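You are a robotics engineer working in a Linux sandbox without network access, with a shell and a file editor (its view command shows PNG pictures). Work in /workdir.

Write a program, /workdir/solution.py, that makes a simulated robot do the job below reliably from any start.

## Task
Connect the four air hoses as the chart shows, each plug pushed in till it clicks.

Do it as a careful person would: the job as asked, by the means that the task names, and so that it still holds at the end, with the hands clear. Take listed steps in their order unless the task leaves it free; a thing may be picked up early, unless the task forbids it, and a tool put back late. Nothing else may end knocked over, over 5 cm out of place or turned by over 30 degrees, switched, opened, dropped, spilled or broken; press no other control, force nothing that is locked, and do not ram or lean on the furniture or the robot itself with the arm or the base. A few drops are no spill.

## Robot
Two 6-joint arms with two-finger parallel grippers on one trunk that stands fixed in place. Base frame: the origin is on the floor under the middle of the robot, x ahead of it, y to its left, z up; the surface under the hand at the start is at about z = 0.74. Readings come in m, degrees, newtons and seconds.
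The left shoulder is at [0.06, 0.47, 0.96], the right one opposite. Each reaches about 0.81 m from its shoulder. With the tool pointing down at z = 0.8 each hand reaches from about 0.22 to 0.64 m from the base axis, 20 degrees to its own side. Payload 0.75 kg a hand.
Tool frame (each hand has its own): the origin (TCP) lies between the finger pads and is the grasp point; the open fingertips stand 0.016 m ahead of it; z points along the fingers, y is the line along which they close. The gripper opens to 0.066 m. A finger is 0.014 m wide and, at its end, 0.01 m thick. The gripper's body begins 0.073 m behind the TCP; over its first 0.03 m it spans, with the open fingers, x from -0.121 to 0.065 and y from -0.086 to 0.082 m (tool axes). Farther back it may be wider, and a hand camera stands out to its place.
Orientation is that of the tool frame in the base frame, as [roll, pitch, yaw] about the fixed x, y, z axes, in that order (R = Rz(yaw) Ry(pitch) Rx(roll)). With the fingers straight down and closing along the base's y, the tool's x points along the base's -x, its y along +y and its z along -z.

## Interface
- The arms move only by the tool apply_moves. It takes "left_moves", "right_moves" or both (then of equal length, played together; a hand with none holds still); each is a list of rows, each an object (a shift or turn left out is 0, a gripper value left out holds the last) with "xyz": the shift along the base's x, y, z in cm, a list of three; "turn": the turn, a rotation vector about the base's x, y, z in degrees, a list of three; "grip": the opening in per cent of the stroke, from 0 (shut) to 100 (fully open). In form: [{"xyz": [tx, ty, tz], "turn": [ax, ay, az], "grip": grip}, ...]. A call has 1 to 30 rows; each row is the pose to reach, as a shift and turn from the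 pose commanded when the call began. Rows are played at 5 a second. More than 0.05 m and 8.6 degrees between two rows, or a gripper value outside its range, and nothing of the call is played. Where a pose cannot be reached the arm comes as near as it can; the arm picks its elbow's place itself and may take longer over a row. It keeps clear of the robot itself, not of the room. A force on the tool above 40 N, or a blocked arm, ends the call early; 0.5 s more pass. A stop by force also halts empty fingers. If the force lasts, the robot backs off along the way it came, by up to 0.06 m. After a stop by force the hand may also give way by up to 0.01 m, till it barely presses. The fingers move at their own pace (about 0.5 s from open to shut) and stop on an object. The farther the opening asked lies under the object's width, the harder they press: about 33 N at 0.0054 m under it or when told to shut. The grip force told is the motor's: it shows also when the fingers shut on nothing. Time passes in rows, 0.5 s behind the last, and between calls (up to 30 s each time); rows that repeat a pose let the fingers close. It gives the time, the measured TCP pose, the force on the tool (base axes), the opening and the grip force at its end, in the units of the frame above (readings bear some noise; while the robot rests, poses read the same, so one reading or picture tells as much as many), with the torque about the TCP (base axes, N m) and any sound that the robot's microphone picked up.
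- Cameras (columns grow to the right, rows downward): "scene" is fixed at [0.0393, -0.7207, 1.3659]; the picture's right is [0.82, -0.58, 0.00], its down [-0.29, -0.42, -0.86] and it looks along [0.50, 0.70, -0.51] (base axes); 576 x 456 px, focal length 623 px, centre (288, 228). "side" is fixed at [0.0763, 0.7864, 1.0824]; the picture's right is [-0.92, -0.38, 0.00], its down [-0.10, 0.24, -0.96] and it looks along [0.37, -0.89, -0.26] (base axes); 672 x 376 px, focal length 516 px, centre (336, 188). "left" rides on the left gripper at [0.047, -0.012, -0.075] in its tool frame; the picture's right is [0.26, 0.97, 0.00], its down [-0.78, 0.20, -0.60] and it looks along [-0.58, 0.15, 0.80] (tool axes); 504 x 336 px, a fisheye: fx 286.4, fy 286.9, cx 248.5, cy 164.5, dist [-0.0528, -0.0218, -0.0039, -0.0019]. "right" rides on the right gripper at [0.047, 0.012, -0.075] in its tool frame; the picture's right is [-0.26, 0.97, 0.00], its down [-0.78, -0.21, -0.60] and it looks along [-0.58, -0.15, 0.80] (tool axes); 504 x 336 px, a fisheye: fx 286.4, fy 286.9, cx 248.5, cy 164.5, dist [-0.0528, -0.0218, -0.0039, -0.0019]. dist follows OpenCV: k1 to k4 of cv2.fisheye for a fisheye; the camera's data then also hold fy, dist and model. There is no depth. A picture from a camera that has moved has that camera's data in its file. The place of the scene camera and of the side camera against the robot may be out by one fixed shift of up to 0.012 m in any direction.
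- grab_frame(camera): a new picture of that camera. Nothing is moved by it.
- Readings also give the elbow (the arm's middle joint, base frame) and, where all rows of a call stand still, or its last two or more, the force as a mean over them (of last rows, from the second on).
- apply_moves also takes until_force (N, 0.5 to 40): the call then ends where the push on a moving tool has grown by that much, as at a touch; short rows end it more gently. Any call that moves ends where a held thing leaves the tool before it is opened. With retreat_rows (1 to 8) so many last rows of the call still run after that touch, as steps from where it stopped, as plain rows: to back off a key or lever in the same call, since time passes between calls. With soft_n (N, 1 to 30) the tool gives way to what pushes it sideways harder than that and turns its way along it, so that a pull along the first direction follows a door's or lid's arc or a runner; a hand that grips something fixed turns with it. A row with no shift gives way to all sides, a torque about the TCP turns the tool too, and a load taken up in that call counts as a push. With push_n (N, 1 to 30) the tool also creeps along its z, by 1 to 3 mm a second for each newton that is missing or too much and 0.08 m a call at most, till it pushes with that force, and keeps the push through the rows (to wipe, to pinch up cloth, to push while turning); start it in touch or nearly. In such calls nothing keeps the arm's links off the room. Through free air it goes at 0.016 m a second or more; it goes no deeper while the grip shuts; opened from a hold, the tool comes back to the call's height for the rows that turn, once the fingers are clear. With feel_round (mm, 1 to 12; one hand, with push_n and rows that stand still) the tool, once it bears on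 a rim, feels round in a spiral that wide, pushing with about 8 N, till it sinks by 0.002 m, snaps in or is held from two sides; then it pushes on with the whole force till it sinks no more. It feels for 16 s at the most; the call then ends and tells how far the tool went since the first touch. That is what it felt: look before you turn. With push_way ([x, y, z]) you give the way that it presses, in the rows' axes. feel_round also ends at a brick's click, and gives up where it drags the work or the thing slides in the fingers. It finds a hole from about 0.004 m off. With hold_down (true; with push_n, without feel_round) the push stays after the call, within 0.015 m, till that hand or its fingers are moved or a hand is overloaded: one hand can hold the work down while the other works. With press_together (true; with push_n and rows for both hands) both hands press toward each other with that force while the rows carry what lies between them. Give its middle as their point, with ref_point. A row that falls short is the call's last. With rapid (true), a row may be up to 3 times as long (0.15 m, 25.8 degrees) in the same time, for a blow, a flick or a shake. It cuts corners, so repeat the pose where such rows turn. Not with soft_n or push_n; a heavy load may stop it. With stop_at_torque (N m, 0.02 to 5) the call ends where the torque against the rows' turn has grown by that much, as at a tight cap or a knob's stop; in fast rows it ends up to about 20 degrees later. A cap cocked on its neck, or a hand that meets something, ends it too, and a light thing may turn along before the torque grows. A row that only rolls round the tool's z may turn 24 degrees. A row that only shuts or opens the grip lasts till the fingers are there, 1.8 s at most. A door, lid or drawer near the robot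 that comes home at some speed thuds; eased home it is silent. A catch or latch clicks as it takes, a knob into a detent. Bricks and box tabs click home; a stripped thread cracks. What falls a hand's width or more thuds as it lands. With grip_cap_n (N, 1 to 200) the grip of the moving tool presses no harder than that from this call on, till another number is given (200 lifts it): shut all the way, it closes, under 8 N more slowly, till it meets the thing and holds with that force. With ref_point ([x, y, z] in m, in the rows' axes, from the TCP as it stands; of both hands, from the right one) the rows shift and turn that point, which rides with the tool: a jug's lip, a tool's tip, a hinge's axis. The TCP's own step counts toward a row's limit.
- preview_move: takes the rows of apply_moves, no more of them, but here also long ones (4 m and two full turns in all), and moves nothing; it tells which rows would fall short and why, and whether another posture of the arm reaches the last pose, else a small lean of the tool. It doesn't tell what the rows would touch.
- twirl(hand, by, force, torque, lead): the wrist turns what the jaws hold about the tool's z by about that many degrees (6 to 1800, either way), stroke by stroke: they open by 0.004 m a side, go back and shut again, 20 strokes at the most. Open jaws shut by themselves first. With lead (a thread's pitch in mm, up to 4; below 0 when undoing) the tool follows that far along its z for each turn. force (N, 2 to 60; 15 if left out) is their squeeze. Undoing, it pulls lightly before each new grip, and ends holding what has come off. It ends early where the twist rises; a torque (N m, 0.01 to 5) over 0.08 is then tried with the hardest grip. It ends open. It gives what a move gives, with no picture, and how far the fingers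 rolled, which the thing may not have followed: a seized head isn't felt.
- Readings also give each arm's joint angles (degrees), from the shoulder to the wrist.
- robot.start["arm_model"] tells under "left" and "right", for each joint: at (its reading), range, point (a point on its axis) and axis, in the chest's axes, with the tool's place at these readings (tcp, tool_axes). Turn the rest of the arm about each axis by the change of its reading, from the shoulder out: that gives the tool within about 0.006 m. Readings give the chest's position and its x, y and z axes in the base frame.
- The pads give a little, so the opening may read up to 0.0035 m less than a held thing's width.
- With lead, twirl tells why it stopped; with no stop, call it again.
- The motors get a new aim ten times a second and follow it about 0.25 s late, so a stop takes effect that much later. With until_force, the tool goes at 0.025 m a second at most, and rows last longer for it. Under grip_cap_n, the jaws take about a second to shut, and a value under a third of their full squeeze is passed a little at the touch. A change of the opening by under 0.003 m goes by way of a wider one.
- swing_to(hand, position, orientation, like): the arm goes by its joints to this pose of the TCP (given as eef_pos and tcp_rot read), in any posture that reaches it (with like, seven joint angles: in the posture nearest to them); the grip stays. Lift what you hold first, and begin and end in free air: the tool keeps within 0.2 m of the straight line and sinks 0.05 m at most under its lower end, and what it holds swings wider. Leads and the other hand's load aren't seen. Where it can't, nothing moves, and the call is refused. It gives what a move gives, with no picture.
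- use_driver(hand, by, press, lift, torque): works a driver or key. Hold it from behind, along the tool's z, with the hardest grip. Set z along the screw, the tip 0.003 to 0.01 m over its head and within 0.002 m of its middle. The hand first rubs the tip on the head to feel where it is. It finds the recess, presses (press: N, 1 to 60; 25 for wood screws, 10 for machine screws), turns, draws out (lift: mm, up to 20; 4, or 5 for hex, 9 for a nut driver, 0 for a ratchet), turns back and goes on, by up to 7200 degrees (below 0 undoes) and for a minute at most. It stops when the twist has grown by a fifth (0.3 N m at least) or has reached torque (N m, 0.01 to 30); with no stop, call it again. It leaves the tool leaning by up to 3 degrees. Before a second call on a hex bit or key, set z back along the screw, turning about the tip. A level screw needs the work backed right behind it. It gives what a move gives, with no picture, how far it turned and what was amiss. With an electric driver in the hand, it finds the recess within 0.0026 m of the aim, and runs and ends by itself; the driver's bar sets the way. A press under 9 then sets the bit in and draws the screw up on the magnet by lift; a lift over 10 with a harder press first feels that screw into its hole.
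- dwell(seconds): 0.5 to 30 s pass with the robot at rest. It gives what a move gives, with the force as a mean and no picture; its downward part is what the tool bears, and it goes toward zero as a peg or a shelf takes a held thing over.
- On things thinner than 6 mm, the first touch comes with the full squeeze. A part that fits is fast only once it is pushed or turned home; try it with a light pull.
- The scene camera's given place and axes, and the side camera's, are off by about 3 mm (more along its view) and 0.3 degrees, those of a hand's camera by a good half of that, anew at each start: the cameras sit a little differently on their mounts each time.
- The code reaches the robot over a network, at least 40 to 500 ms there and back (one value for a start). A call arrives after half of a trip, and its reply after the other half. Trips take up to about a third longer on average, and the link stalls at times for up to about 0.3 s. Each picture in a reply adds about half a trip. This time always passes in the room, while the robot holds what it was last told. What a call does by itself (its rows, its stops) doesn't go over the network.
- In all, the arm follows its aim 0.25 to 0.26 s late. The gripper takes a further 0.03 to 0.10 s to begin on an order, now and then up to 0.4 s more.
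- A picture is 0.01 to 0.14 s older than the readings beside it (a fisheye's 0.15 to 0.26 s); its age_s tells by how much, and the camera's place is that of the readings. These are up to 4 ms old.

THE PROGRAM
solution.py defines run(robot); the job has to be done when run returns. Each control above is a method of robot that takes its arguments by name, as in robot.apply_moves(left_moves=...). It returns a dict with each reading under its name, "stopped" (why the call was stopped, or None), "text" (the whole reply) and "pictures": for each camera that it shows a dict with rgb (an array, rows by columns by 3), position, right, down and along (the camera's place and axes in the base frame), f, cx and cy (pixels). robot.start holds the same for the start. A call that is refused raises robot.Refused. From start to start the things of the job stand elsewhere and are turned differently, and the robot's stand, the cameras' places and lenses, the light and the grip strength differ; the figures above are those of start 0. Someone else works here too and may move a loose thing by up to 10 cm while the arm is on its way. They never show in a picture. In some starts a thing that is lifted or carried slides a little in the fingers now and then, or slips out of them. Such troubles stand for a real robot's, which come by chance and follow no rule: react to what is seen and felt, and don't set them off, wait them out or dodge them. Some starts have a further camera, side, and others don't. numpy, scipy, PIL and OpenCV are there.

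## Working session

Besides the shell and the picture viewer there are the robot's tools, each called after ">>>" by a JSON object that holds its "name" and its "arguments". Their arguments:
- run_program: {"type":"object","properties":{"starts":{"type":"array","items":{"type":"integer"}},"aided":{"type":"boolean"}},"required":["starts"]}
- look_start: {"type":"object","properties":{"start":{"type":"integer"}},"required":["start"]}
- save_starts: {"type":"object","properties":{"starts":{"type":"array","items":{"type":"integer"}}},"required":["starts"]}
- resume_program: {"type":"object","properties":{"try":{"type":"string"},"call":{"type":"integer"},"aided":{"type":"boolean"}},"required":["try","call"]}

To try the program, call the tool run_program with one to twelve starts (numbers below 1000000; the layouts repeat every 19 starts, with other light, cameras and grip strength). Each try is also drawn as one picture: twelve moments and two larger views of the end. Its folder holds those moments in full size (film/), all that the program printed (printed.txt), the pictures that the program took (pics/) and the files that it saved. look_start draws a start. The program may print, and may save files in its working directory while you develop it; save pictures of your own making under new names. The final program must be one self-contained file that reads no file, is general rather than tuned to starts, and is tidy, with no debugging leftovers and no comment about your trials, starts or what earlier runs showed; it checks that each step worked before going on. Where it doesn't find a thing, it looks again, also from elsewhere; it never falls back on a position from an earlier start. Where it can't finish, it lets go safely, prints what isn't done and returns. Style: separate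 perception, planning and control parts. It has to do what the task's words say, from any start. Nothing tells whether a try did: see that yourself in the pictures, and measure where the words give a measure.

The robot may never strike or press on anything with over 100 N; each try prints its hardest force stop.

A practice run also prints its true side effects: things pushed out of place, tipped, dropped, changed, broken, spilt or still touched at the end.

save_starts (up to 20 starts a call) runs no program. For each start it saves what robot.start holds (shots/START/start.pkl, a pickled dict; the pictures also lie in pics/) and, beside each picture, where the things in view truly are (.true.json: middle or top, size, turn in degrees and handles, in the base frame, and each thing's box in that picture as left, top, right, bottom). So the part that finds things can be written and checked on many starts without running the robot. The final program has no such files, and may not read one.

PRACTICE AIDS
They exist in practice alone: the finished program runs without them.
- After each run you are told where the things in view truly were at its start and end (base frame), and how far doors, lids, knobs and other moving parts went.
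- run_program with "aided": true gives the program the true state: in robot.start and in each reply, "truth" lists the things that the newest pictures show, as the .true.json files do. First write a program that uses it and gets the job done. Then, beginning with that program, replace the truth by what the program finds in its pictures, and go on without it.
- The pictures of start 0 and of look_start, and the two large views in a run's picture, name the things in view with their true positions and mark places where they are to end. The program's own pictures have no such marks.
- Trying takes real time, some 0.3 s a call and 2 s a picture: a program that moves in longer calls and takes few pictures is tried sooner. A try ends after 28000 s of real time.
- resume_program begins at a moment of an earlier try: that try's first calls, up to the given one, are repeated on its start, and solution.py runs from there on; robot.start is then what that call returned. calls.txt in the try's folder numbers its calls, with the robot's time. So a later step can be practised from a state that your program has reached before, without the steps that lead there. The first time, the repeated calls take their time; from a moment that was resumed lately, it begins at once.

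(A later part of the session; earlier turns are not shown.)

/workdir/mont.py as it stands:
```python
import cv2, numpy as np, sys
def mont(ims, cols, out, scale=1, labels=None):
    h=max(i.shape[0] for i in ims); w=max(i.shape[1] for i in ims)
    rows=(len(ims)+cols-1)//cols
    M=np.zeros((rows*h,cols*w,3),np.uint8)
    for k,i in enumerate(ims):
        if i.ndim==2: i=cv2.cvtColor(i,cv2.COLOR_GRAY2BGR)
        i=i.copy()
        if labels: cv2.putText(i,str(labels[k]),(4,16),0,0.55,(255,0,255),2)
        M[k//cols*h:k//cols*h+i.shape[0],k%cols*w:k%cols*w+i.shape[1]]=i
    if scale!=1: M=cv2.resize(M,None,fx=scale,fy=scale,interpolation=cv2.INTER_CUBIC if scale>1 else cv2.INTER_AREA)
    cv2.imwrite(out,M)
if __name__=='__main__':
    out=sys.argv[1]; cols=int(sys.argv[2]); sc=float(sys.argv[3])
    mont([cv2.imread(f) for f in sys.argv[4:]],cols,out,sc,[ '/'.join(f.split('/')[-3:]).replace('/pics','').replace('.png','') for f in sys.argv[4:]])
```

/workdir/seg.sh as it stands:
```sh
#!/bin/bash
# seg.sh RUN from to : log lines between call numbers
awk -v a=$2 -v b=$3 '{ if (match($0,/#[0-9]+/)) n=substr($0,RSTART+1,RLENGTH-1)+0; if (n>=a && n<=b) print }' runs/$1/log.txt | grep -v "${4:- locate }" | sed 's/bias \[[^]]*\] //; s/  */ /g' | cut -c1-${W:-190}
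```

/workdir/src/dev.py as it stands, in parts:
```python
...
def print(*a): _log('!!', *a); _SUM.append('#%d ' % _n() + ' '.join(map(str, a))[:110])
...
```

View /workdir/v/a.png

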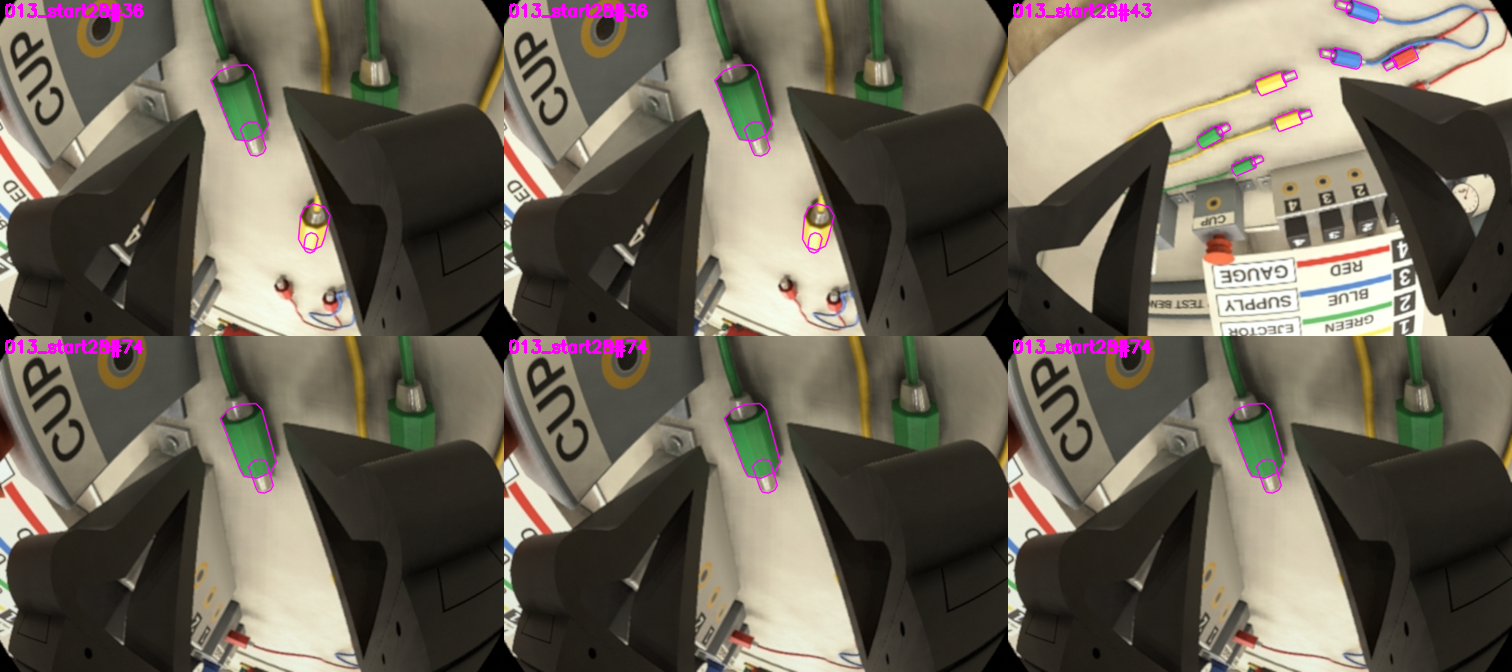

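```bash
cd /workdir; cat > t_picks.py <<'EOF'
import re,glob,sys,numpy as np
rows=[]
num=r'-?\d+\.?\d*(?:e-?\d+)?'
for f in sorted(sum((glob.glob(f'runs/{p}*/log.txt') for p in sys.argv[1:]),[])):
    L=open(f).read().split('\n'); man=None
    for i,l in enumerate(L):
        if 'REGARD' in l:
            man=re.search(r"\((\d), '(\w+)', ([\d.]+), (-?\d+), (-?\d+), (-?\d+)\)",l).groups(); pose=[float(v) for v in re.findall(num,l.split('direct')[1])][1:]
        if re.search(r'grip 0 ',l) and man:
            n=re.search(r'#(\d+)',l).group(1); w=float(l.split()[3]); z=float(re.search(r'\(([^)]*)\)',l).group(1).split()[2])
            p=L[i-1]
            if 'miss' not in p: continue
            pos=[float(v) for v in re.findall(num,re.search(r'\[([^]]*)\] miss',p).group(1))]
            miss=[float(v) for v in re.findall(num,re.search(r'miss \[([^]]*)\]',p).group(1))]
            F=[float(v) for v in re.findall(num,re.search(r'F \[([^]]*)\]',p).group(1))]
            out='?'
            for k in L[i+1:i+6]:
                if '!!' in k: out='FAIL '+k[12:40]; break
                if 'held' in k: out=' '.join(k.split()[2:]); break
            rows.append((abs(int(man[4])),f.split('/')[1],n,man,miss[2],F[2],w,z*1000-pos[2],out)); man=None
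rows.sort(key=lambda r:(r[0],r[3][5]!='0',r[3][2]))
easy=[r for r in rows if r[0]==0 and r[3][5]=='0' and r[3][2]=='0.031' and 'firm True' in r[8]]
print(len(easy),'easy: missz',np.percentile([r[4] for r in easy],[5,25,50,75,95]),'Fz',np.percentile([r[5] for r in easy],[5,25,50,75,95]))
for r in rows:
    if r not in easy: print(r[1][4:],'#'+r[2],r[3][1][0],*r[3][2:],'missz %.1f Fz %.1f w %.1f rise %.1f'%(r[4],r[5],r[6]*1000,r[7]),r[8][:70].replace('firm ','').replace('  ',' '))
EOF
python3 t_picks.py 013
```

```text
96 easy: missz [-0.5775 -0.0225  0.315   0.5825  1.5825] Fz [3.1   4.1   4.8   5.6   8.225]
start29 #135 r 0.024 28 0 0 missz 0.6 Fz 7.6 w 15.9 rise 0.0 [-3.92 -0.19 13.79] lean 25.6 yaw 2.1 True w 0.0159
start33 #270 r 0.024 22 0 0 missz 1.8 Fz 6.3 w 15.6 rise -0.2 [-1.52 0.14 10.84] lean 22.7 yaw -1.5 True w 0.0156
start37 #241 l 0.024 28 0 0 missz -0.5 Fz 4.7 w 15.6 rise -0.2 [-1.32 0.06 11.13] lean 25.1 yaw 0.4 True w 0.0156
start21 #86 l 0.028 28 0 0 missz -0.2 Fz 5.0 w 15.7 rise -0.1 [-3.02 0.49 13.6 ] lean 38.6 yaw -0.2 True w 0.0157
start21 #304 l 0.028 22 0 0 missz 0.4 Fz 4.1 w 15.7 rise -0.0 [-3.88 0.54 16.38] lean 23.3 yaw -0.3 True w 0.0157
start25 #185 r 0.028 28 0 0 missz 1.0 Fz 4.7 w 13.9 rise 1.4 FAIL the yellow plug isn't betwee
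start29 #203 r 0.028 22 0 0 missz -0.2 Fz 3.3 w 15.5 rise -0.4 [-3.45 -0.01 13.58] lean 22.7 yaw 0.4 True w 0.0156
start32 #154 r 0.028 16 0 0 missz -0.2 Fz 4.6 w 15.4 rise 0.5 [-1.96 0.57 13.03] lean 20.2 yaw -0.6 True w 0.0154
start32 #250 l 0.028 35 0 0 missz 1.3 Fz 3.7 w 16.0 rise -0.1 FAIL the blue plug isn't between 
start37 #290 l 0.028 28 0 0 missz 0.8 Fz 4.7 w 15.6 rise -0.1 [-0.84 0.21 16.18] lean 29.4 yaw 0.6 True w 0.0156
start21 #279 l 0.028 28 0 180 missz -1.1 Fz 3.8 w 16.0 rise 2.4 [ 5.35 0.58 12.51] lean -152.5 yaw 1.1 True w 0.016
start29 #43 r 0.031 35 0 -30 missz 0.1 Fz 5.7 w 15.6 rise 0.0 [-3.78 0.28 12.91] lean 33.8 yaw 0.7 True w 0.0156
start21 #46 l 0.031 22 7 0 missz 0.6 Fz 7.0 w 15.7 rise -0.5 [-1.24 0.37 10.77] lean 23.3 yaw 0.8 True w 0.0157
start25 #46 l 0.031 28 7 0 missz 1.6 Fz 4.6 w 15.7 rise 0.1 [-0.86 0.73 14.52] lean 27.7 yaw 0.1 True w 0.0157
start25 #122 l 0.031 22 7 0 missz 1.1 Fz 5.8 w 15.4 rise -0.2 [-1.43 0.72 12.63] lean 21.5 yaw 0.0 True w 0.0154
start27 #252 r 0.031 22 7 0 missz 0.7 Fz 5.2 w 16.0 rise -0.4 [7.83 0.19 7.48] lean 17.2 yaw -0.2 True w 0.016
start29 #234 r 0.031 22 7 0 missz 0.4 Fz 4.1 w 15.8 rise -0.1 [-1.4 0.33 10.73] lean 24.1 yaw -0.0 True w 0.0157
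start33 #106 l 0.031 28 7 0 missz 0.4 Fz 5.7 w 15.6 rise 0.6 [-2.61 1.21 13.19] lean 27.7 yaw -0.1 True w 0.0156
start37 #147 l 0.024 35 7 45 missz 7.3 Fz 18.6 w 24.0 rise -0.0 FAIL the fingers closed to 24.0 m
start35 #64 r 0.031 35 -7 -30 missz 1.5 Fz 5.2 w 15.9 rise 0.0 [-6.98 0.26 17.53] lean 32.4 yaw -1.2 False w 0.0158
start32 #190 l 0.024 28 -14 0 missz 2.0 Fz 8.6 w 16.5 rise 0.5 [-4.11 0.37 17.82] lean 28.9 yaw 0.6 False w 0.0158
start35 #200 r 0.024 28 -14 0 missz 2.2 Fz 8.1 w 16.1 rise 0.1 [-3.88 0.27 17.75] lean 28.5 yaw -2.0 False w 0.016
start33 #258 r 0.028 28 -14 0 missz -2.4 Fz 2.5 w 16.3 rise -0.1 [ 2.89 0.01 17.93] lean 53.0 yaw 0.0 False w 0.0163
start21 #69 l 0.031 22 14 0 missz 1.4 Fz 6.1 w 16.4 rise 0.0 [-3.04 0.64 16.1 ] lean 21.7 yaw 1.2 True w 0.0164
start21 #345 r 0.031 16 -14 0 missz 1.9 Fz 5.4 w 15.5 rise -0.2 [-2.83 -0.14 15.13] lean 15.0 yaw 0.2 True w 0.0154
start22 #47 r 0.031 16 -14 0 missz 2.1 Fz 9.1 w 15.9 rise -0.1 [-1.17 0.32 13.45] lean 18.1 yaw -1.0 True w 0.016
start22 #208 r 0.031 28 14 0 missz 1.5 Fz 10.6 w 16.5 rise -0.1 [-2.27 0.13 15.4 ] lean 28.5 yaw -0.1 True w 0.0165
start25 #284 r 0.031 28 14 0 missz 1.9 Fz 10.9 w 16.3 rise -0.3 [-2.83 0.35 14.4 ] lean 25.7 yaw -0.7 True w 0.0163
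start26 #82 l 0.031 22 14 0 missz 1.8 Fz 4.7 w 16.5 rise -0.0 [-0.6 0.61 14.2 ] lean 22.8 yaw 0.3 True w 0.0165
start27 #235 l 0.031 28 -14 0 missz 1.7 Fz 11.6 w 16.3 rise -0.1 [-4.12 0.75 17.95] lean 29.2 yaw 0.2 False w 0.0163
start37 #120 l 0.031 35 14 45 missz 2.4 Fz 16.5 w 27.4 rise 0.0 FAIL the fingers closed to 27.4 m
start26 #43 r 0.031 16 -21 0 missz 3.6 Fz 17.8 w 16.4 rise -0.3 [-2.37 0.14 19.2 ] lean 12.5 yaw -0.2 False w 0.0164
start27 #45 r 0.031 16 -21 0 missz 2.9 Fz 13.6 w 16.5 rise 0.2 [-3.32 0.11 18.37] lean 13.3 yaw -0.2 False w 0.0165
start32 #44 l 0.031 16 21 0 missz 3.3 Fz 14.4 w 16.4 rise -0.1 [-1.45 0.49 19.31] lean 11.0 yaw -0.1 False w 0.0164
start33 #61 r 0.031 8 -21 0 missz 1.4 Fz 6.8 w 16.4 rise 0.0 [-2.12 0.28 15.62] lean 0.4 yaw -1.1 True w 0.0164
start25 #460 l 0.024 35 -21 -45 missz 6.8 Fz 9.8 w 0.0 rise 3.4 FAIL the fingers closed to 0.0 mm
start25 #485 r 0.024 35 -21 -30 missz 3.4 Fz 7.2 w 0.0 rise 5.2 FAIL the fingers closed to 0.0 mm
start25 #242 r 0.028 8 21 -30 missz 2.6 Fz 8.6 w 14.0 rise 0.8 FAIL the green plug isn't between
start25 #497 r 0.031 35 -21 -15 missz 1.6 Fz 4.7 w 16.5 rise 0.4 [-3.27 1.14 22.62] lean 39.0 yaw 1.8 False w 0.0159
start26 #201 l 0.031 28 -21 -15 missz 2.6 Fz 10.5 w 15.5 rise -0.2 [-3.77 0.51 16.45] lean 26.8 yaw 0.9 True w 0.0155
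start37 #210 l 0.031 28 21 30 missz 4.1 Fz 11.9 w 0.2 rise 7.1 FAIL the fingers closed to 0.2 mm
start37 #225 l 0.024 16 28 0 missz 3.0 Fz 10.8 w 15.7 rise -0.2 [-0.34 0.39 18.3 ] lean 15.5 yaw 0.3 False w 0.0157
start25 #202 r 0.028 28 28 0 missz -0.6 Fz 4.8 w 15.5 rise -0.2 [-3.36 0.13 24.08] lean 18.5 yaw 1.1 False w 0.0155
start28 #39 r 0.028 8 -28 0 missz 2.9 Fz 3.0 w 0.1 rise 4.6 FAIL the fingers closed to 0.1 mm
start33 #157 l 0.028 35 -28 0 missz 0.3 Fz 6.8 w 15.3 rise 0.8 [-3.66 1.35 25.59] lean 30.9 yaw 1.1 False w 0.0153
start28 #77 r 0.031 8 -28 0 missz 4.2 Fz 14.8 w 15.0 rise 0.5 FAIL the right arm: stopped in ro
start35 #134 l 0.031 8 28 0 missz 3.1 Fz 12.1 w 15.4 rise -0.3 [-0.76 0.53 17.56] lean 9.2 yaw 0.1 False w 0.0155
start37 #49 l 0.031 16 28 0 missz 2.7 Fz 14.1 w 15.0 rise 0.8 [-2.09 0.48 21.89] lean 10.1 yaw -0.6 False w 0.015
start25 #255 r 0.024 22 -28 -15 missz 4.8 Fz 8.3 w 0.1 rise 3.6 FAIL the fingers closed to 0.1 mm
start25 #435 r 0.024 35 -28 -45 missz 4.8 Fz 10.0 w 0.0 rise 2.3 FAIL the fingers closed to 0.0 mm
start25 #448 r 0.024 35 -28 -30 missz 5.0 Fz 9.8 w 0.3 rise 3.6 FAIL the fingers closed to 0.3 mm
start28 #127 r 0.024 28 -28 -45 missz 7.0 Fz 12.1 w 0.1 rise 4.8 FAIL the fingers closed to 0.1 mm
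start33 #133 l 0.024 35 -28 15 missz 3.5 Fz 9.0 w 14.1 rise 2.2 FAIL the left arm: stopped in row
start25 #415 l 0.028 35 -28 -45 missz 2.3 Fz 5.9 w 0.2 rise 1.1 FAIL the fingers closed to 0.2 mm
start28 #138 r 0.028 8 -28 -15 missz 1.4 Fz 5.5 w 13.6 rise 1.2 FAIL the right arm: stopped in ro
start21 #260 r 0.031 22 28 160 missz 3.5 Fz 10.6 w 16.4 rise -0.1 [10.47 8.65 25.66] lean 172.2 yaw 0.0 False w 0.0163
start25 #267 l 0.031 22 28 -140 missz 6.0 Fz 6.4 w 0.0 rise 3.5 FAIL the fingers closed to 0.0 mm
start25 #348 r 0.031 35 -28 -15 missz 5.0 Fz 10.6 w 0.0 rise 1.2 FAIL the fingers closed to 0.0 mm
start25 #360 l 0.031 35 -28 -30 missz 4.0 Fz 10.4 w 0.1 rise 4.6 FAIL the fingers closed to 0.1 mm
start25 #376 l 0.031 28 -28 -45 missz 3.2 Fz 7.9 w 0.0 rise -2.3 FAIL the fingers closed to 0.0 mm
start28 #116 r 0.031 22 -28 -30 missz 7.2 Fz 8.8 w 0.0 rise 4.3 FAIL the fingers closed to 0.0 mm
start37 #65 l 0.031 8 28 15 missz 3.1 Fz 8.3 w 17.9 rise 0.1 FAIL the left arm: stopped in row
start37 #105 l 0.031 28 28 15 missz 3.0 Fz 13.2 w 15.2 rise 1.5 FAIL the left arm: stopped in row
```

```bash
cd /workdir; W=230 ./seg.sh 013_start35 272 345 | grep -v " plugs "
```

```text
 #272 PORTS {5: np.float64(13.8)}
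 #273 r t=494 [ 340.69 -201.37 950.18] miss [ 0.7 -1.37 0.18] F [ 8.3 7.9 -1.2] w 0.0658
STEP #274 ('blue', '(0.3435 0.0530 0.7480) yaw -142.2 pitch 0.3', "(4, 'left', 0.031, 35, 0, 0) cost 1.2 direct 1")
 known y2 0.296 -0.150 0.748 106 l2.4; b4 0.343 0.053 0.748 -142 l2.1 stale []
 #275 r t=496 [ 341.47 -359.32 959.29] miss [ 1.48 0.67 -0.71] F [8.5 2.9 1.1] w 0.0658
 #276 l t=499 [378.73 81.69 811.82] miss [-0.98 0.66 0.95] F [-10. 6.8 1.8] w 0.0398
 REGARD (4, 'left', 0.031, 35, 0, 0) cost 1.2 direct 1 (0.3434 0.0487 0.7487) yaw -139.9 pitch -0.7
 #278 l t=502 [358.62 61.07 773.94] miss [ 0.21 -0.14 -0.07] F [ 2.8 -1.4 3.8] w 0.031
 REGARD (4, 'left', 0.031, 35, 0, 0) cost 1.2 direct 1 (0.3442 0.0498 0.7492) yaw -139.8 pitch -1.3
 #280 l t=504 [349.69 55.44 756.68] miss [-0.38 0.77 -0.95] F [-0.9 3. 5.3] w 0.0308
 #281 grip 0 0.0155 F [-3.3 4.8 6.2] (0.3496 0.0552 0.7567) yaw 40.2 pitch -35.2
 #282 l t=507 [350.45 55.16 781.98] miss [0.89 0.16 0.25] F [ 9. -8.3 -7.5] w 0.0154
 #283 held [-2.22 -0.17 10.43] lean 36.7 yaw -0.0 firm True w 0.0154
 #285 l t=515 [447.33 -73.98 789.84] miss [ 0.41 -1.64 3.14] F [-2.2 2.2 4.2] w 0.0155
 #286 held [-2.35 0.04 10.94] lean 35.1 yaw -0.7 firm True w 0.0155
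 SIGHT (array([-26.74, -1.82, 2.8 ]), -16)
 #287 l t=517 [463.25 -73.36 785.42] miss [-4.01 -0.9 -2.6 ] F [-9.6 14.7 3.3] w 0.0155
 #288 held [-2.43 0.11 11.25] lean 34.5 yaw -0.8 firm True w 0.0155
 SIGHT (array([-10.61, -1.27, -2.13]), -16)
 #289 l t=519 [468.34 -74.34 787.25] miss [-2.79 -2.1 -0.64] F [-12. 16.5 2.5] w 0.0155
 #290 press 5 miss [ 0.1 -0.19 -0.1 ] [-0.05 -0.23 -0.21] lack [-1.72 -0.54 -1.04 0.04 -0.13 -0.61] F [-8.2 4.8 3.6] w 0.0155
 ENTER True [ 7.14 -0.03 0.01] nudge [0. 0.]
 #291 press 9 miss [-2.11 -0.72 -0. ] [ 0.02 0.01 -0.26] lack [-2.9 -0.32 -1.63 -0.5 -0.14 -0.71] F [-16.7 13.2 4.6] w 0.0155
 #292 press 14 miss [-3.61 -1.33 0.22] [-0.27 0.15 -0.21] lack [-4.39 -0.57 -1.27 -1.1 -1. -0.58] F [-23.5 17.8 6.2] w 0.0155
 #293 press 19 miss [-2.12 -1.65 -0.81] [ 0.14 -0.24 -0.3 ] lack [-5.65 -0.69 -1.73 -0.99 -0.33 -1.13] F [-9. -9.4 3.5] w 0.0155
 #294 press 24 miss [-1.78 -1.9 -0.91] [ 0.17 -0.18 -0.06] lack [-6.95 -0.91 -1.55 -1.61 -0.61 -0.69] F [-15.3 -2.5 2.8] w 0.0155
!! Setback: the left arm: stopped in row 4 (left hand): the arm was blocked; the commanded pose is now the measured one.
 #297 press 0 miss [-0.13 -0.13 -0.8 ] [-0.08 0.04 -0.02] lack [-0.2 -1.62 -0.34 -0.15 -0.26 0.13] F [ 4.5 -7.3 0.2] w 0.0154
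 PUSH False [11.34 -0.09 -0.83]
 #298 grip 0.026 0.0253 F [ 10.5 -15.6 -3.1] (0.4870 -0.0728 0.7875) yaw -168.9 pitch -32.9
 #299 l t=534 [463.65 -61.47 823.44] miss [2.18 0.56 0.44] F [ 11.7 -17.7 -5. ] w 0.0265
 #300 PORTS {4: np.float64(9.5)}
!! press_seated (4, 'blue', np.float64(0.009521511448116818))
 #301 l t=539 [341.58 360.06 960.43] miss [1.59 0.15 0.43] F [-0.2 -0.4 3.4] w 0.0661
 #302 r t=543 [453.46 -72.57 844.87] miss [-1.15 2.09 -2.47] F [-3. -4.8 2.3] w 0.0301
 #303 r t=545 [477.16 -76.59 807.52] miss [ 1.42 -1.67 -0.08] F [-7.8 -8.7 2. ] w 0.0301
 #304 r t=546 [484.79 -73.84 790.31] miss [-0.34 1.19 0.37] F [-8.7 -9.7 4.7] w 0.03
 #305 grip 0 0.0166 F [-8.8 -8.4 4.8] (0.4858 -0.0742 0.7901) yaw 179.5 pitch -28.0
 #306 press 9 miss [-0.51 1.08 -0.31] [-0.11 -0.09 0.31] lack [-2.05 -0.73 -1.01 -1.38 -0.19 -0.12] F [-17.4 -11. 5.8] w 0.0166
 #307 press 14 miss [-3.1 1.03 -0.51] [0.07 0.19 0.21] lack [-3.29 -0.65 -1.44 -1.99 -0.62 -0.08] F [-25.3 -15.1 6.6] w 0.0166
 #308 press 19 miss [-2.59 1.12 -0.61] [0.11 0.2 0.47] lack [-4.31 -0.84 -1.42 -2.47 -0.89 -0.25] F [-25.7 -11.7 7.9] w 0.0166
 #309 press 24 miss [-2.3 1.11 -0.61] [0.05 0.11 0.57] lack [-5.35 -0.9 -1.65 -2.79 -0.93 -0.42] F [-27.3 -11.4 8.2] w 0.0166
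!! Setback: the right arm: stopped in row 3 (right hand): the force on the tool passed its limit at 40 N (the readings are from after the stop); the commanded pose is now the measured one.
 #312 press 0 miss [-0.09 0.18 -0.83] [ 0.22 0.03 -0.4 ] lack [ 0.01 -1.68 -0.05 -0.47 -0.15 0.51] F [-0.4 1. -1.6] w 0.0166
 PUSH False [11.57 0.27 -0.85]
 #313 grip 0.026 0.0243 F [ 4.3 4.3 -3.6] (0.4866 -0.0742 0.7893) yaw 179.8 pitch -28.2
 #314 r t=559 [465.64 -74.18 829.43] miss [ 0.29 -0.35 0.44] F [ 9.9 11.7 -5.3] w 0.026
 #315 r t=563 [ 340.42 -119.97 950.18] miss [0.42 0.04 0.18] F [ 8.9 11.3 -0.8] w 0.0658
STEP #316 ('yellow', '(0.2955 -0.1515 0.7477) yaw 106.9 pitch -0.1', "(2, 'right', 0.031, 35, 0, 0) cost 0.3 direct 1")
 known y2 0.295 -0.152 0.748 107 l2.5 stale []
 #318 r t=571 [ 308.56 -195.79 809.66] miss [-0.29 -0.06 -1.13] F [1.5 0.9 3.9] w 0.0402
 REGARD (2, 'right', 0.031, 35, 0, 0) cost 0.3 direct 1 (0.2954 -0.1498 0.7484) yaw 106.6 pitch 0.6
 #320 r t=574 [ 300.94 -169.19 774.72] miss [-0.15 -0.33 0.79] F [-4.2 -4.6 5. ] w 0.0308
 REGARD (2, 'right', 0.031, 35, 0, 0) cost 0.3 direct 1 (0.2952 -0.1491 0.7485) yaw 106.9 pitch 0.3
 #322 r t=576 [ 298.46 -156.37 758.54] miss [0.84 0.76 0.99] F [-4.8 -4.5 4.5] w 0.0308
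 #323 grip 0 0.0157 F [-5. -3.7 4.8] (0.2993 -0.1559 0.7587) yaw -73.1 pitch -35.0
 #324 r t=580 [ 298.57 -156.35 782.73] miss [-0.68 -0.48 -0.92] F [ 4.5 4.4 -8.4] w 0.0157
 #325 held [-0.06 0.13 11.82] lean 33.7 yaw 0.2 firm True w 0.0157
 #326 r t=587 [447.67 14.18 787.4 ] miss [-1.67 0.9 -2.4 ] F [-1.7 -1. 3.2] w 0.0157
 #327 held [ 0.46 0.45 10.97] lean 33.5 yaw 0.4 firm True w 0.0157
 SIGHT (array([-29.36, 0.56, -2.34]), 0)
 #328 r t=589 [470.65 13.32 791. ] miss [0.6 0. 1.15] F [ -8. -13.3 3.5] w 0.0157
 #329 held [ 0.08 0.19 11.25] lean 32.4 yaw -0.0 firm True w 0.0157
 SIGHT (array([-6.74, -0.38, 1.31]), 0)
 #330 r t=590 [474.13 14.06 790.57] miss [-0.63 0.54 0.27] F [ -9.2 -16.9 2.5] w 0.0157
 #331 press 5 miss [-0.27 -1.03 1.22] [-0.14 0.07 -0.35] lack [-1.37 -0.03 -1.82 -0.42 0.37 -0.01] F [-14.3 -16.2 2.6] w 0.0157
 ENTER True [ 6.73 -0.82 1.18] nudge [0. 0.]
 #332 press 9 miss [-1.83 -0.48 0.8 ] [0.22 0.06 0.06] lack [-2.62 -0.31 -1.51 -0.67 -0.35 -0.61] F [-18.1 -16.7 4.1] w 0.0156
 #333 heard: snap
 #333 press 14 miss [-1. -0.58 0.82] [ 0.04 -0.05 -0.18] lack [-3.82 -0.27 -1.88 -1.07 -0.16 -0.39] F [-20.9 -17.3 3.8] w 0.0156
 #334 press 0 miss [ 0.29 -0.5 1.23] [-0.08 -0.01 0.24] lack [ 0.03 -1.24 -0.82 -0.09 0.11 -0.3 ] F [-1.5 -2.6 -0.8] w 0.0156
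 PUSH True [13.31 -0.55 1.24]
 #335 grip 0.026 0.0266 F [ -6.4 -10.1 -0.8] (0.4907 0.0126 0.7916) yaw 179.1 pitch -32.4
 #336 r t=600 [466.94 11.37 830.46] miss [ 0.42 -1.56 0.86] F [11.9 19.8 -5.6] w 0.0266
 #337 PORTS {2: np.float64(13.6)}
STEP #337 None
 known stale []
INSPECT #337
 #338 r t=603 [410.83 -40.43 888.76] miss [-0.33 -0.43 -1.24] F [ 6.5 11.2 -2.8] w 0.0659
 #339 PORTS {2: np.float64(14.2), 3: np.float64(13.8), 4: np.float64(10.6), 5: np.float64(13.8)}
!! press_seated (4, 'blue', np.float64(0.010563996273655323))
 #340 r t=605 [456.45 -74.39 847.44] miss [0.8 0.29 0.1 ] F [ -7.4 -10.7 2.3] w 0.0301
 #341 r t=606 [476.83 -75.71 806.48] miss [ 0.05 -0.78 -1.12] F [-7.3 -8.9 4.3] w 0.0301
 #342 r t=608 [485.03 -72.33 791.44] miss [-1.14 2.71 1.49] F [ -8.7 -10.2 4.8] w 0.03
 #343 grip 0 0.0164 F [-3.8 -4.1 4.2] (0.4871 -0.0738 0.7908) yaw 178.4 pitch -27.9
 #344 press 9 miss [0.61 1.08 0.6 ] [-0.1 0.13 0.65] lack [-2.09 -0.72 -0.65 -1. -0.64 -0.31] F [-13.6 -8.3 5.4] w 0.016
 #345 press 14 miss [-2.19 0.82 0.31] [-0.14 0.22 0.56] lack [-3.32 -0.46 -1.53 -1.35 -0.58 -0.57] F [-18.6 -8.9 6.3] w 0.0159
```

```bash
cd /workdir; python3 t_view.py 013_start35:286,288,300,337,339,360; W=200 ./seg.sh 013_start35 346 400 | grep -v " plugs "
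```

```text
 #346 press 19 miss [-1.99 0.82 0.2 ] [0.07 0.29 0.38] lack [-4.39 -0.69 -1.39 -1.83 -1.11 -0.3 ] F [-28.6 -15.7 5.5] w 0.0159
 #347 press 24 miss [-1.59 0.71 0.1 ] [0.05 0.23 0.91] lack [-5.42 -0.78 -1.57 -2.18 -1.19 -0.87] F [-23. -5.5 5.1] w 0.0159
 #348 press 29 miss [-1.19 0.61 -0.2 ] [0. 0.22 0.65] lack [-6.42 -0.9 -1.73 -2.61 -1.27 -0.58] F [-30.4 -10.9 6. ] w 0.0161
 #349 press 0 miss [-0.27 0.29 0.28] [0.15 0.09 0.39] lack [-0.17 -1.45 -0.15 -0.16 -0.33 -0.17] F [ 0. -0.5 -1.4] w 0.0161
 PUSH False [12.48 0.04 0.23]
 #350 grip 0.026 0.0238 F [ 4.7 6.7 -3.1] (0.4872 -0.0729 0.7902) yaw 179.2 pitch -28.0
 #351 r t=622 [464.75 -74.56 829.36] miss [-1.35 -1.79 -0.62] F [ 9.3 11.7 -5.5] w 0.0259
 #352 r t=625 [ 410.41 -278.38 890.35] miss [-0.75 1.62 0.34] F [ 8.1 5.9 -3.8] w 0.0658
 #353 PORTS {6: np.float64(14.6), 7: np.float64(13.7)}
 #354 r t=629 [ 340.07 -359.89 960.29] miss [0.07 0.1 0.29] F [ 2.2 1.2 -4.4] w 0.0658
 #355 l t=633 [414.42 199.57 893.29] miss [ 3.26 -0.54 3.3 ] F [-4.3 4.5 1.4] w 0.0661
 #356 PORTS {0: np.float64(13.3), 1: np.float64(12.6)}
STEP #356 None
 known stale []
!! Not sure: the blue plug in port 5 from the left wasn't heard to click.
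 #357 l t=637 [341.74 359.33 961.29] miss [ 1.74 -0.58 1.29] F [ 8.1 -3.6 -0.2] w 0.0661
cpu {'route': 2, 'follow': 3, 'picture': 10, 'locate': 9, 'look': 51, '_take_best': 10, 'read_chart': 25, 'survey': 14, 'next_step': 10, '_regard': 20, 'grip': 0, 'look_at_held': 8, 'best_spot': 2, '_
```

View /workdir/v/a.png

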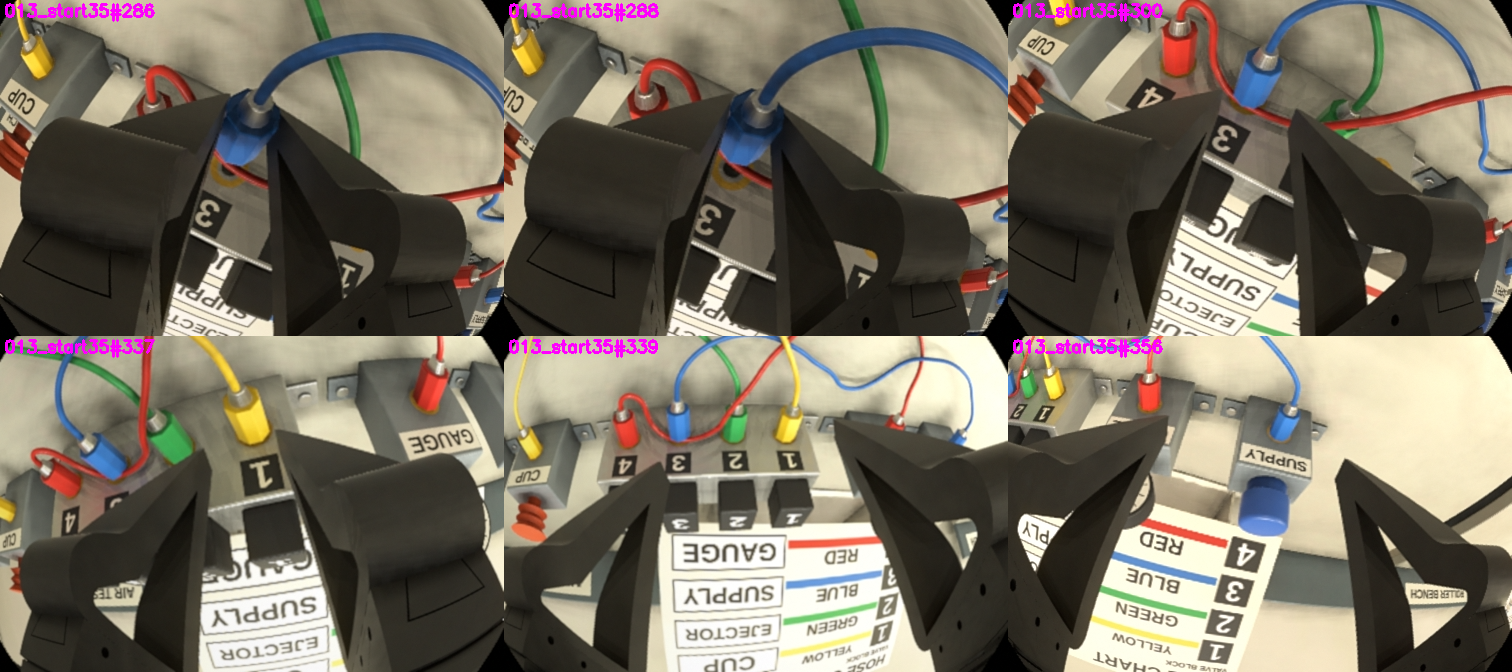

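```bash
cd /workdir; grep "STEP\|known\|!!\|LAY\|PUSH" runs/013_start37/log.txt | sed 's/ 0\.7[45][0-9] / /g; s/ l[0-9]\.[0-9]//g; s/0\.74[0-9]*) //; s/pitch [-0-9.]*//' | cut -c1-200 | head -70
```

```text
STEP #39 ('red', '(0.4803 0.1220 yaw -83.3 ', "(1, 'left', 0.024, 8, 14, 0) cost 7.5 direct 0")
   known r1 0.480 0.122 -83; r5 0.431 0.118 -78; g7 0.450 -0.160 63; g3 0.398 -0.136 63; b0 0.342 -0.075 -111; b4 0.284 -0.055 -113; y6 0.360 -0.264 87; y2 0.302 -0.261 88 stale []
  LAY (0.3750 0.1800 yaw -118.7 
!! Setback: the left arm: stopped in row 5 (left hand): the held thing left the tool; the commanded pose is now the measured one.
STEP #58 ('red', '(0.5035 0.1195 yaw -77.3 ', "(1, 'left', 0.031, 8, 28, 15) cost 12.6 direct 0")
   known r1 0.504 0.120 -77; r5 0.437 0.121 -78; g7 0.449 -0.161 64; g3 0.399 -0.136 63; b0 0.340 -0.075 -114; b4 0.288 -0.053 -113; y6 0.358 -0.265 87; y2 0.302 -0.263 87 stale []
!! Setback: the left arm: stopped in row 4 (left hand): the held thing left the tool; the commanded pose is now the measured one.
STEP #73 ('green', '(0.4489 -0.1617 yaw 63.4 ', "(7, 'right', 0.031, 22, 0, 0) cost 0.3 direct 1")
   known r1 0.504 0.120 -75; r5 0.437 0.121 -78; g7 0.449 -0.162 63; g3 0.399 -0.136 63; b0 0.340 -0.076 -114; b4 0.288 -0.054 -113; y6 0.359 -0.265 87; y2 0.302 -0.263 87 stale []
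  PUSH True [14.59  0.23  0.35]
STEP #98 ('red', '(0.5039 0.1188 yaw -76.5 ', "(1, 'left', 0.028, 28, 28, 15) cost 12.8 direct 0")
   known r1 0.504 0.119 -77; r5 0.438 0.121 -79; g3 0.397 -0.144 66; b0 0.340 -0.076 -114; b4 0.290 -0.055 -112; y6 0.348 -0.280 64; y2 0.298 -0.261 61 stale []
!! Setback: the left arm: stopped in row 4 (left hand): the held thing left the tool; the commanded pose is now the measured one.
STEP #113 ('red', '(0.5050 0.1198 yaw -79.7 ', "(1, 'left', 0.031, 35, 14, 45) cost 13.6 direct 0")
   known r1 0.505 0.120 -80; r5 0.438 0.121 -80; g3 0.396 -0.143 67; b0 0.340 -0.075 -112; b4 0.290 -0.054 -112; y6 0.348 -0.280 64; y2 0.298 -0.261 61 stale []
!! Setback: the fingers closed to 27.4 mm, not on the red plug alone.
!! Setback: the left arm: stopped in row 3 (left hand): the held thing left the tool; the commanded pose is now the measured one.
STEP #127 ('yellow', '(0.3479 -0.2799 yaw 64.4 ', "(6, 'right', 0.031, 28, 0, 0) cost 0.0 direct 1")
   known r1 0.503 0.117 -72; r5 0.438 0.121 -78; g3 0.397 -0.143 68; b0 0.340 -0.075 -113; b4 0.290 -0.055 -112; y6 0.348 -0.280 64; y2 0.298 -0.261 61 stale []
!! Setback: the right arm didn't get where it should.
STEP #140 ('red', '(0.5022 0.1177 yaw -71.3 ', "(1, 'left', 0.024, 35, 7, 45) cost 12.4 direct 0")
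   known r1 0.502 0.118 -71; r5 0.438 0.121 -78; g3 0.396 -0.144 67; b0 0.339 -0.076 -112; b4 0.290 -0.055 -111; y6 0.348 -0.280 65; y2 0.297 -0.261 61 stale []
!! Setback: the fingers closed to 24.0 mm, not on the red plug alone.
STEP #153 ('yellow', '(0.3480 -0.2803 yaw 64.3 ', "(6, 'right', 0.031, 22, 0, 0) cost 0.8 direct 1")
   known r1 0.503 0.111 -76; r5 0.437 0.121 -79; g3 0.397 -0.144 67; b0 0.340 -0.076 -112; b4 0.290 -0.055 -112; y6 0.348 -0.280 64; y2 0.298 -0.261 61 stale []
  PUSH True [14.63  0.09 -0.35]
STEP #178 ('green', '(0.3969 -0.1434 yaw 67.6 ', "(3, 'right', 0.031, 28, 0, 0) cost 0.0 direct 1")
   known r1 0.502 0.111 -71; r5 0.437 0.120 -80; g3 0.397 -0.143 68; b0 0.340 -0.076 -113; b4 0.290 -0.055 -112; y2 0.283 -0.238 83 stale []
  PUSH True [14.07 -0.    0.92]
STEP #203 ('red', '(0.5015 0.1108 yaw -71.5 ', "(1, 'left', 0.031, 28, 21, 30) cost 12.7 direct 0")
   known r1 0.501 0.111 -71; r5 0.436 0.120 -75; b0 0.340 -0.076 -114; b4 0.290 -0.055 -112; y2 0.277 -0.225 97 stale []
!! Setback: the fingers closed to 0.2 mm, not on the red plug alone.
STEP #216 ('red', '(0.5019 0.1097 yaw -76.6 ', "(1, 'left', 0.024, 22, 28, 15) cost 13.0 direct 0")
   known r1 0.502 0.110 -77; r5 0.438 0.121 -79; b0 0.342 -0.076 -103; b4 0.290 -0.055 -112; y2 0.277 -0.223 97 stale []
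  LAY (0.3750 0.0750 yaw -107.4 
STEP #235 ('red', '(0.3727 0.0781 yaw -108.7 ', "(1, 'left', 0.024, 28, 0, 0) cost 1.1 direct 1")
   known r1 0.373 0.078 -109; r5 0.436 0.105 -59; b0 0.343 -0.076 -106; b4 0.290 -0.055 -112; y2 0.278 -0.223 97 stale []
  PUSH True [13.31  0.36 -0.2 ]
STEP #257 ('blue', '(0.3422 -0.0761 yaw -101.8 ', "(0, 'left', 0.031, 28, 0, 0) cost 0.0 direct 1")
   known r5 0.436 0.105 -60; b0 0.342 -0.076 -102; b4 0.290 -0.055 -112; y2 0.278 -0.224 97 stale []
  PUSH True [13.74  0.26  0.09]
STEP #284 ('red', '(0.5014 0.1321 yaw 2.5 ', "(5, 'left', 0.028, 28, 0, 0) cost 8.2 direct 0")
   known y2 0.277 -0.224 97; b4 0.304 -0.026 -126; r5 0.501 0.132 3 stale []
  LAY (0.3300 -0.1500 yaw -60.8 
STEP #305 ('red', '(0.3275 -0.1498 yaw -101.8 ', "(5, 'right', 0.031, 28, 0, 0) cost 0.0 direct 1")
   known y2 0.277 -0.224 96; r5 0.328 -0.150 -102 stale []
  PUSH True [14.06 -0.28  0.27]
STEP #333 ('yellow', '(0.2774 -0.2235 yaw 96.4 ', "(2, 'right', 0.031, 28, 0, 0) cost 0.0 direct 1")
   known y2 0.277 -0.224 96 stale []
  PUSH True [13.78 -0.37  0.48]
STEP #360 None
   known  stale []
STEP #407 None
   known  stale []
!! Not done: a blue plug isn't in port 5 from the left.
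```

View /workdir/runs/013_start37/film.png

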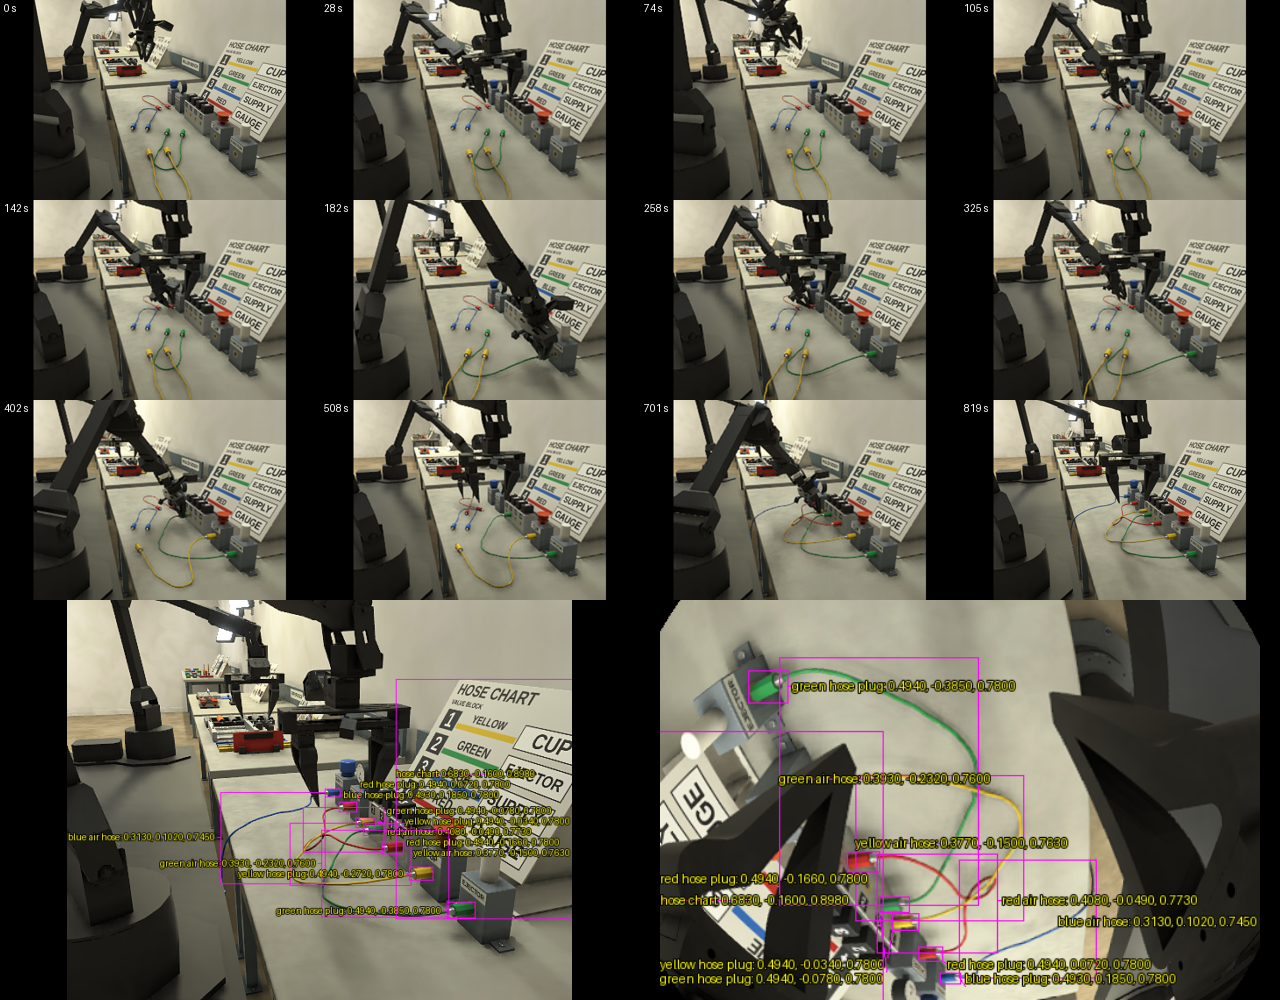

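```bash
cd /workdir; W=220 ./seg.sh 013_start37 127 139 | grep -v " plugs \|known"; echo; W=220 ./seg.sh 013_start21 250 296 | grep -v " plugs " | sed 's/ 0\.7[45][0-9] / /g'
```

```text
STEP #127 ('yellow', '(0.3479 -0.2799 0.7480) yaw 64.4 pitch -0.4', "(6, 'right', 0.031, 28, 0, 0) cost 0.0 direct 1")
 #128 l t=274 [339.61 361.17 962.22] miss [-0.48 1.1 2.22] F [ 8.9 -4.3 0.4] w 0.0659
 #129 r t=276 [ 335.47 -314.31 814.08] miss [ 3.89 -0.52 -1.3 ] F [2.8 0.5 2.9] w 0.0394
 REGARD (6, 'right', 0.031, 28, 0, 0) cost 0.0 direct 1 (0.3482 -0.2795 0.7486) yaw 64.2 pitch -0.6
 #131 r t=279 [ 343.64 -295.06 775.22] miss [ 2.55 -1.04 -0.44] F [-4.3 -3.4 5. ] w 0.0307
 REGARD (6, 'right', 0.031, 28, 0, 0) cost 0.0 direct 1 (0.3477 -0.2798 0.7491) yaw 64.2 pitch -0.7
!! Setback: the right arm didn't get where it should.
 #134 grip 0.026 0.0256 F [-2.9 -1. 4.4] (0.3460 -0.2859 0.7582) yaw -115.9 pitch -27.9
 #136 r t=286 [ 334.75 -304.18 798.06] miss [-2.27 0.65 0.11] F [ 6.3 3.2 -7.2] w 0.0257
 #137 r t=289 [ 338.27 -359.84 959.94] miss [-1.71 0.12 -0.06] F [ 1.4 0.4 -5.7] w 0.0657
 #138 l t=293 [258.38 19.23 958.55] miss [-1.56 -0.67 -1.45] F [-5.5 12.6 -2.5] w 0.0659

!! Setback: the yellow plug isn't where it was.
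 #251 r t=480 [ 250.57 -298.8 969.93] miss [ 0.57 1.21 -0.06] F [6.8 4.4 0.5] w 0.0659
STEP #252 ('yellow', '(0.2849 -0.2180 0.7479) yaw 68.1 pitch -0.4', "(2, 'right', 0.028, 22, 28, 160) cost 20.2 direct 0")
 known y2 0.285 -0.218 68 l2.5; y6 0.300 -0.232 69 l2.1 stale []
 #254 r t=496 [ 276.16 -170.42 821.12] miss [-1.44 -0.95 0.79] F [-4.9 -9.4 1.8] w 0.0401
 REGARD (2, 'right', 0.031, 22, 28, 160) cost 18.5 direct 0 (0.2844 -0.2186 0.7478) yaw 68.6 pitch -0.2
 #256 r t=504 [ 279.46 -196.78 779.4 ] miss [-1. 0.89 -1.29] F [1.2 2.3 3.7] w 0.0313
 REGARD (2, 'right', 0.031, 22, 28, 160) cost 18.5 direct 0 (0.2846 -0.2183 0.7482) yaw 69.0 pitch 0.8
 #258 r t=513 [ 283. -206.21 766.86] miss [0.74 2.76 2.55] F [2.1 6.4 9.3] w 0.0304
 #259 r t=514 [ 283.01 -207.98 763.95] miss [0.36 3.64 3.45] F [ 1.7 8.1 10.6] w 0.0182
 #260 grip 0 0.0164 F [ 2.4 8.5 11.1] (0.2830 -0.2080 0.7638) yaw 39.1 pitch -19.1
 #261 r t=517 [ 283.69 -207.57 788.12] miss [ 0.72 0.45 -0.66] F [ 3.9 7.9 -7.3] w 0.0163
 #262 held [10.47 8.65 25.66] lean 172.2 yaw 0.0 firm False w 0.0163
 LAY (0.4200 0.0150 0.7480) yaw 63.8 pitch 0.0
 #264 r t=530 [414.59 3.05 795.04] miss [0.71 0.49 1.03] F [-1.7 -0.3 2.9] w 0.0159
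 #265 held [-0.81 -0.37 25.9 ] lean -139.6 yaw 1.8 firm False w 0.0159
!! Setback: the right arm didn't get where it should.
!! Setback: there is no place to lay the yellow plug down.
!! Setback: there is no place to lay the yellow plug down.
 #267 grip 0.026 0.026 F [10.2 13.5 -2.1] (0.4143 0.0025 0.7829) yaw 64.0 pitch -3.2
!! Setback: the right arm didn't get where it should.
 #271 r t=543 [320.81 -57.61 938.54] miss [ 0.81 2.39 -1.47] F [ 7.1 13.1 -0.4] w 0.0661
STEP #272 ('yellow', '(0.3907 -0.0237 0.7478) yaw -45.3 pitch -0.4', "(2, 'left', 0.028, 28, 0, 0) cost 3.5 direct 1")
 known y6 0.337 -0.173 -100 l1.0; y2 0.391 -0.024 -45 l0.0 stale []
 #273 r t=547 [ 341.62 -359.8 959.68] miss [ 1.63 0.19 -0.32] F [ 9.3 3.8 -0.3] w 0.0661
 #274 l t=551 [360.95 4.63 820.38] miss [-1.77 0.12 1.54] F [-5.1 8.6 4.3] w 0.04
 REGARD (2, 'left', 0.028, 28, 0, 180) cost 16.7 direct 0 (0.3887 -0.0230 0.7495) yaw 137.2 pitch 3.1
 #276 l t=555 [381.31 -13.34 780.04] miss [2.73 0.32 0.93] F [-4.4 8.3 3. ] w 0.0278
 REGARD (2, 'left', 0.028, 28, 0, 180) cost 15.2 direct 0 (0.3895 -0.0232 0.7486) yaw 135.9 pitch 0.5
 #278 l t=559 [385.2 -19.94 760.36] miss [-0.82 -0.08 -1.09] F [-5.6 9. 3.8] w 0.0278
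 #279 grip 0 0.016 F [-4.1 6.3 4.9] (0.3855 -0.0232 0.7628) yaw 135.7 pitch -28.2
 #280 l t=562 [385.19 -22.41 785.44] miss [-0.29 0.83 -2.33] F [ 5. -10.4 -7.9] w 0.016
 #281 held [ 5.35 0.58 12.51] lean -152.5 yaw 1.1 firm True w 0.016
 LAY (0.3150 -0.1050 0.7480) yaw 165.3 pitch 0.0
!! Setback: the left arm didn't get where it should.
 LAY (0.3600 0.2250 0.7480) yaw 114.1 pitch 0.0
!! Setback: the left arm: stopped in row 22 (left hand): the force on the tool passed its limit at 40 N (the readings are from after the stop); the commanded pose is now the measured one.
 LAY (0.3150 -0.0600 0.7480) yaw 154.9 pitch 0.0
!! Setback: the left arm: stopped in row 13 (left hand): the arm was blocked; the commanded pose is now the measured one.
 #287 grip 0.026 0.0262 F [ 8.8 -12.2 -5.2] (0.3944 0.0114 0.8220) yaw 158.5 pitch -23.6
 #289 l t=582 [378.29 16.08 860.29] miss [ 2. 1.59 -2.84] F [ 7.5 -11.8 -4.9] w 0.0258
 #290 l t=584 [258.74 19.7 960.34] miss [-1.25 -0.32 0.34] F [ 0.8 -1.3 -5.6] w 0.0658
STEP #292 ('yellow', '(0.3671 0.0000 0.7481) yaw -177.5 pitch -0.6', "(6, 'right', 0.024, 16, -7, 0) cost 3.0 direct 1")
 known y6 0.367 0.000 -177 l1.0; y2 0.344 -0.057 -98 l0.6 stale []
 #293 l t=590 [339.57 357.31 959.82] miss [-0.43 -2.68 -0.18] F [ 8.8 -3.8 0.8] w 0.0658
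!! Setback: the right arm didn't get where it should.
 #296 r t=600 [320.23 -58.43 940.84] miss [0.22 1.57 0.83] F [ 7.3 14.3 0.9] w 0.066
```

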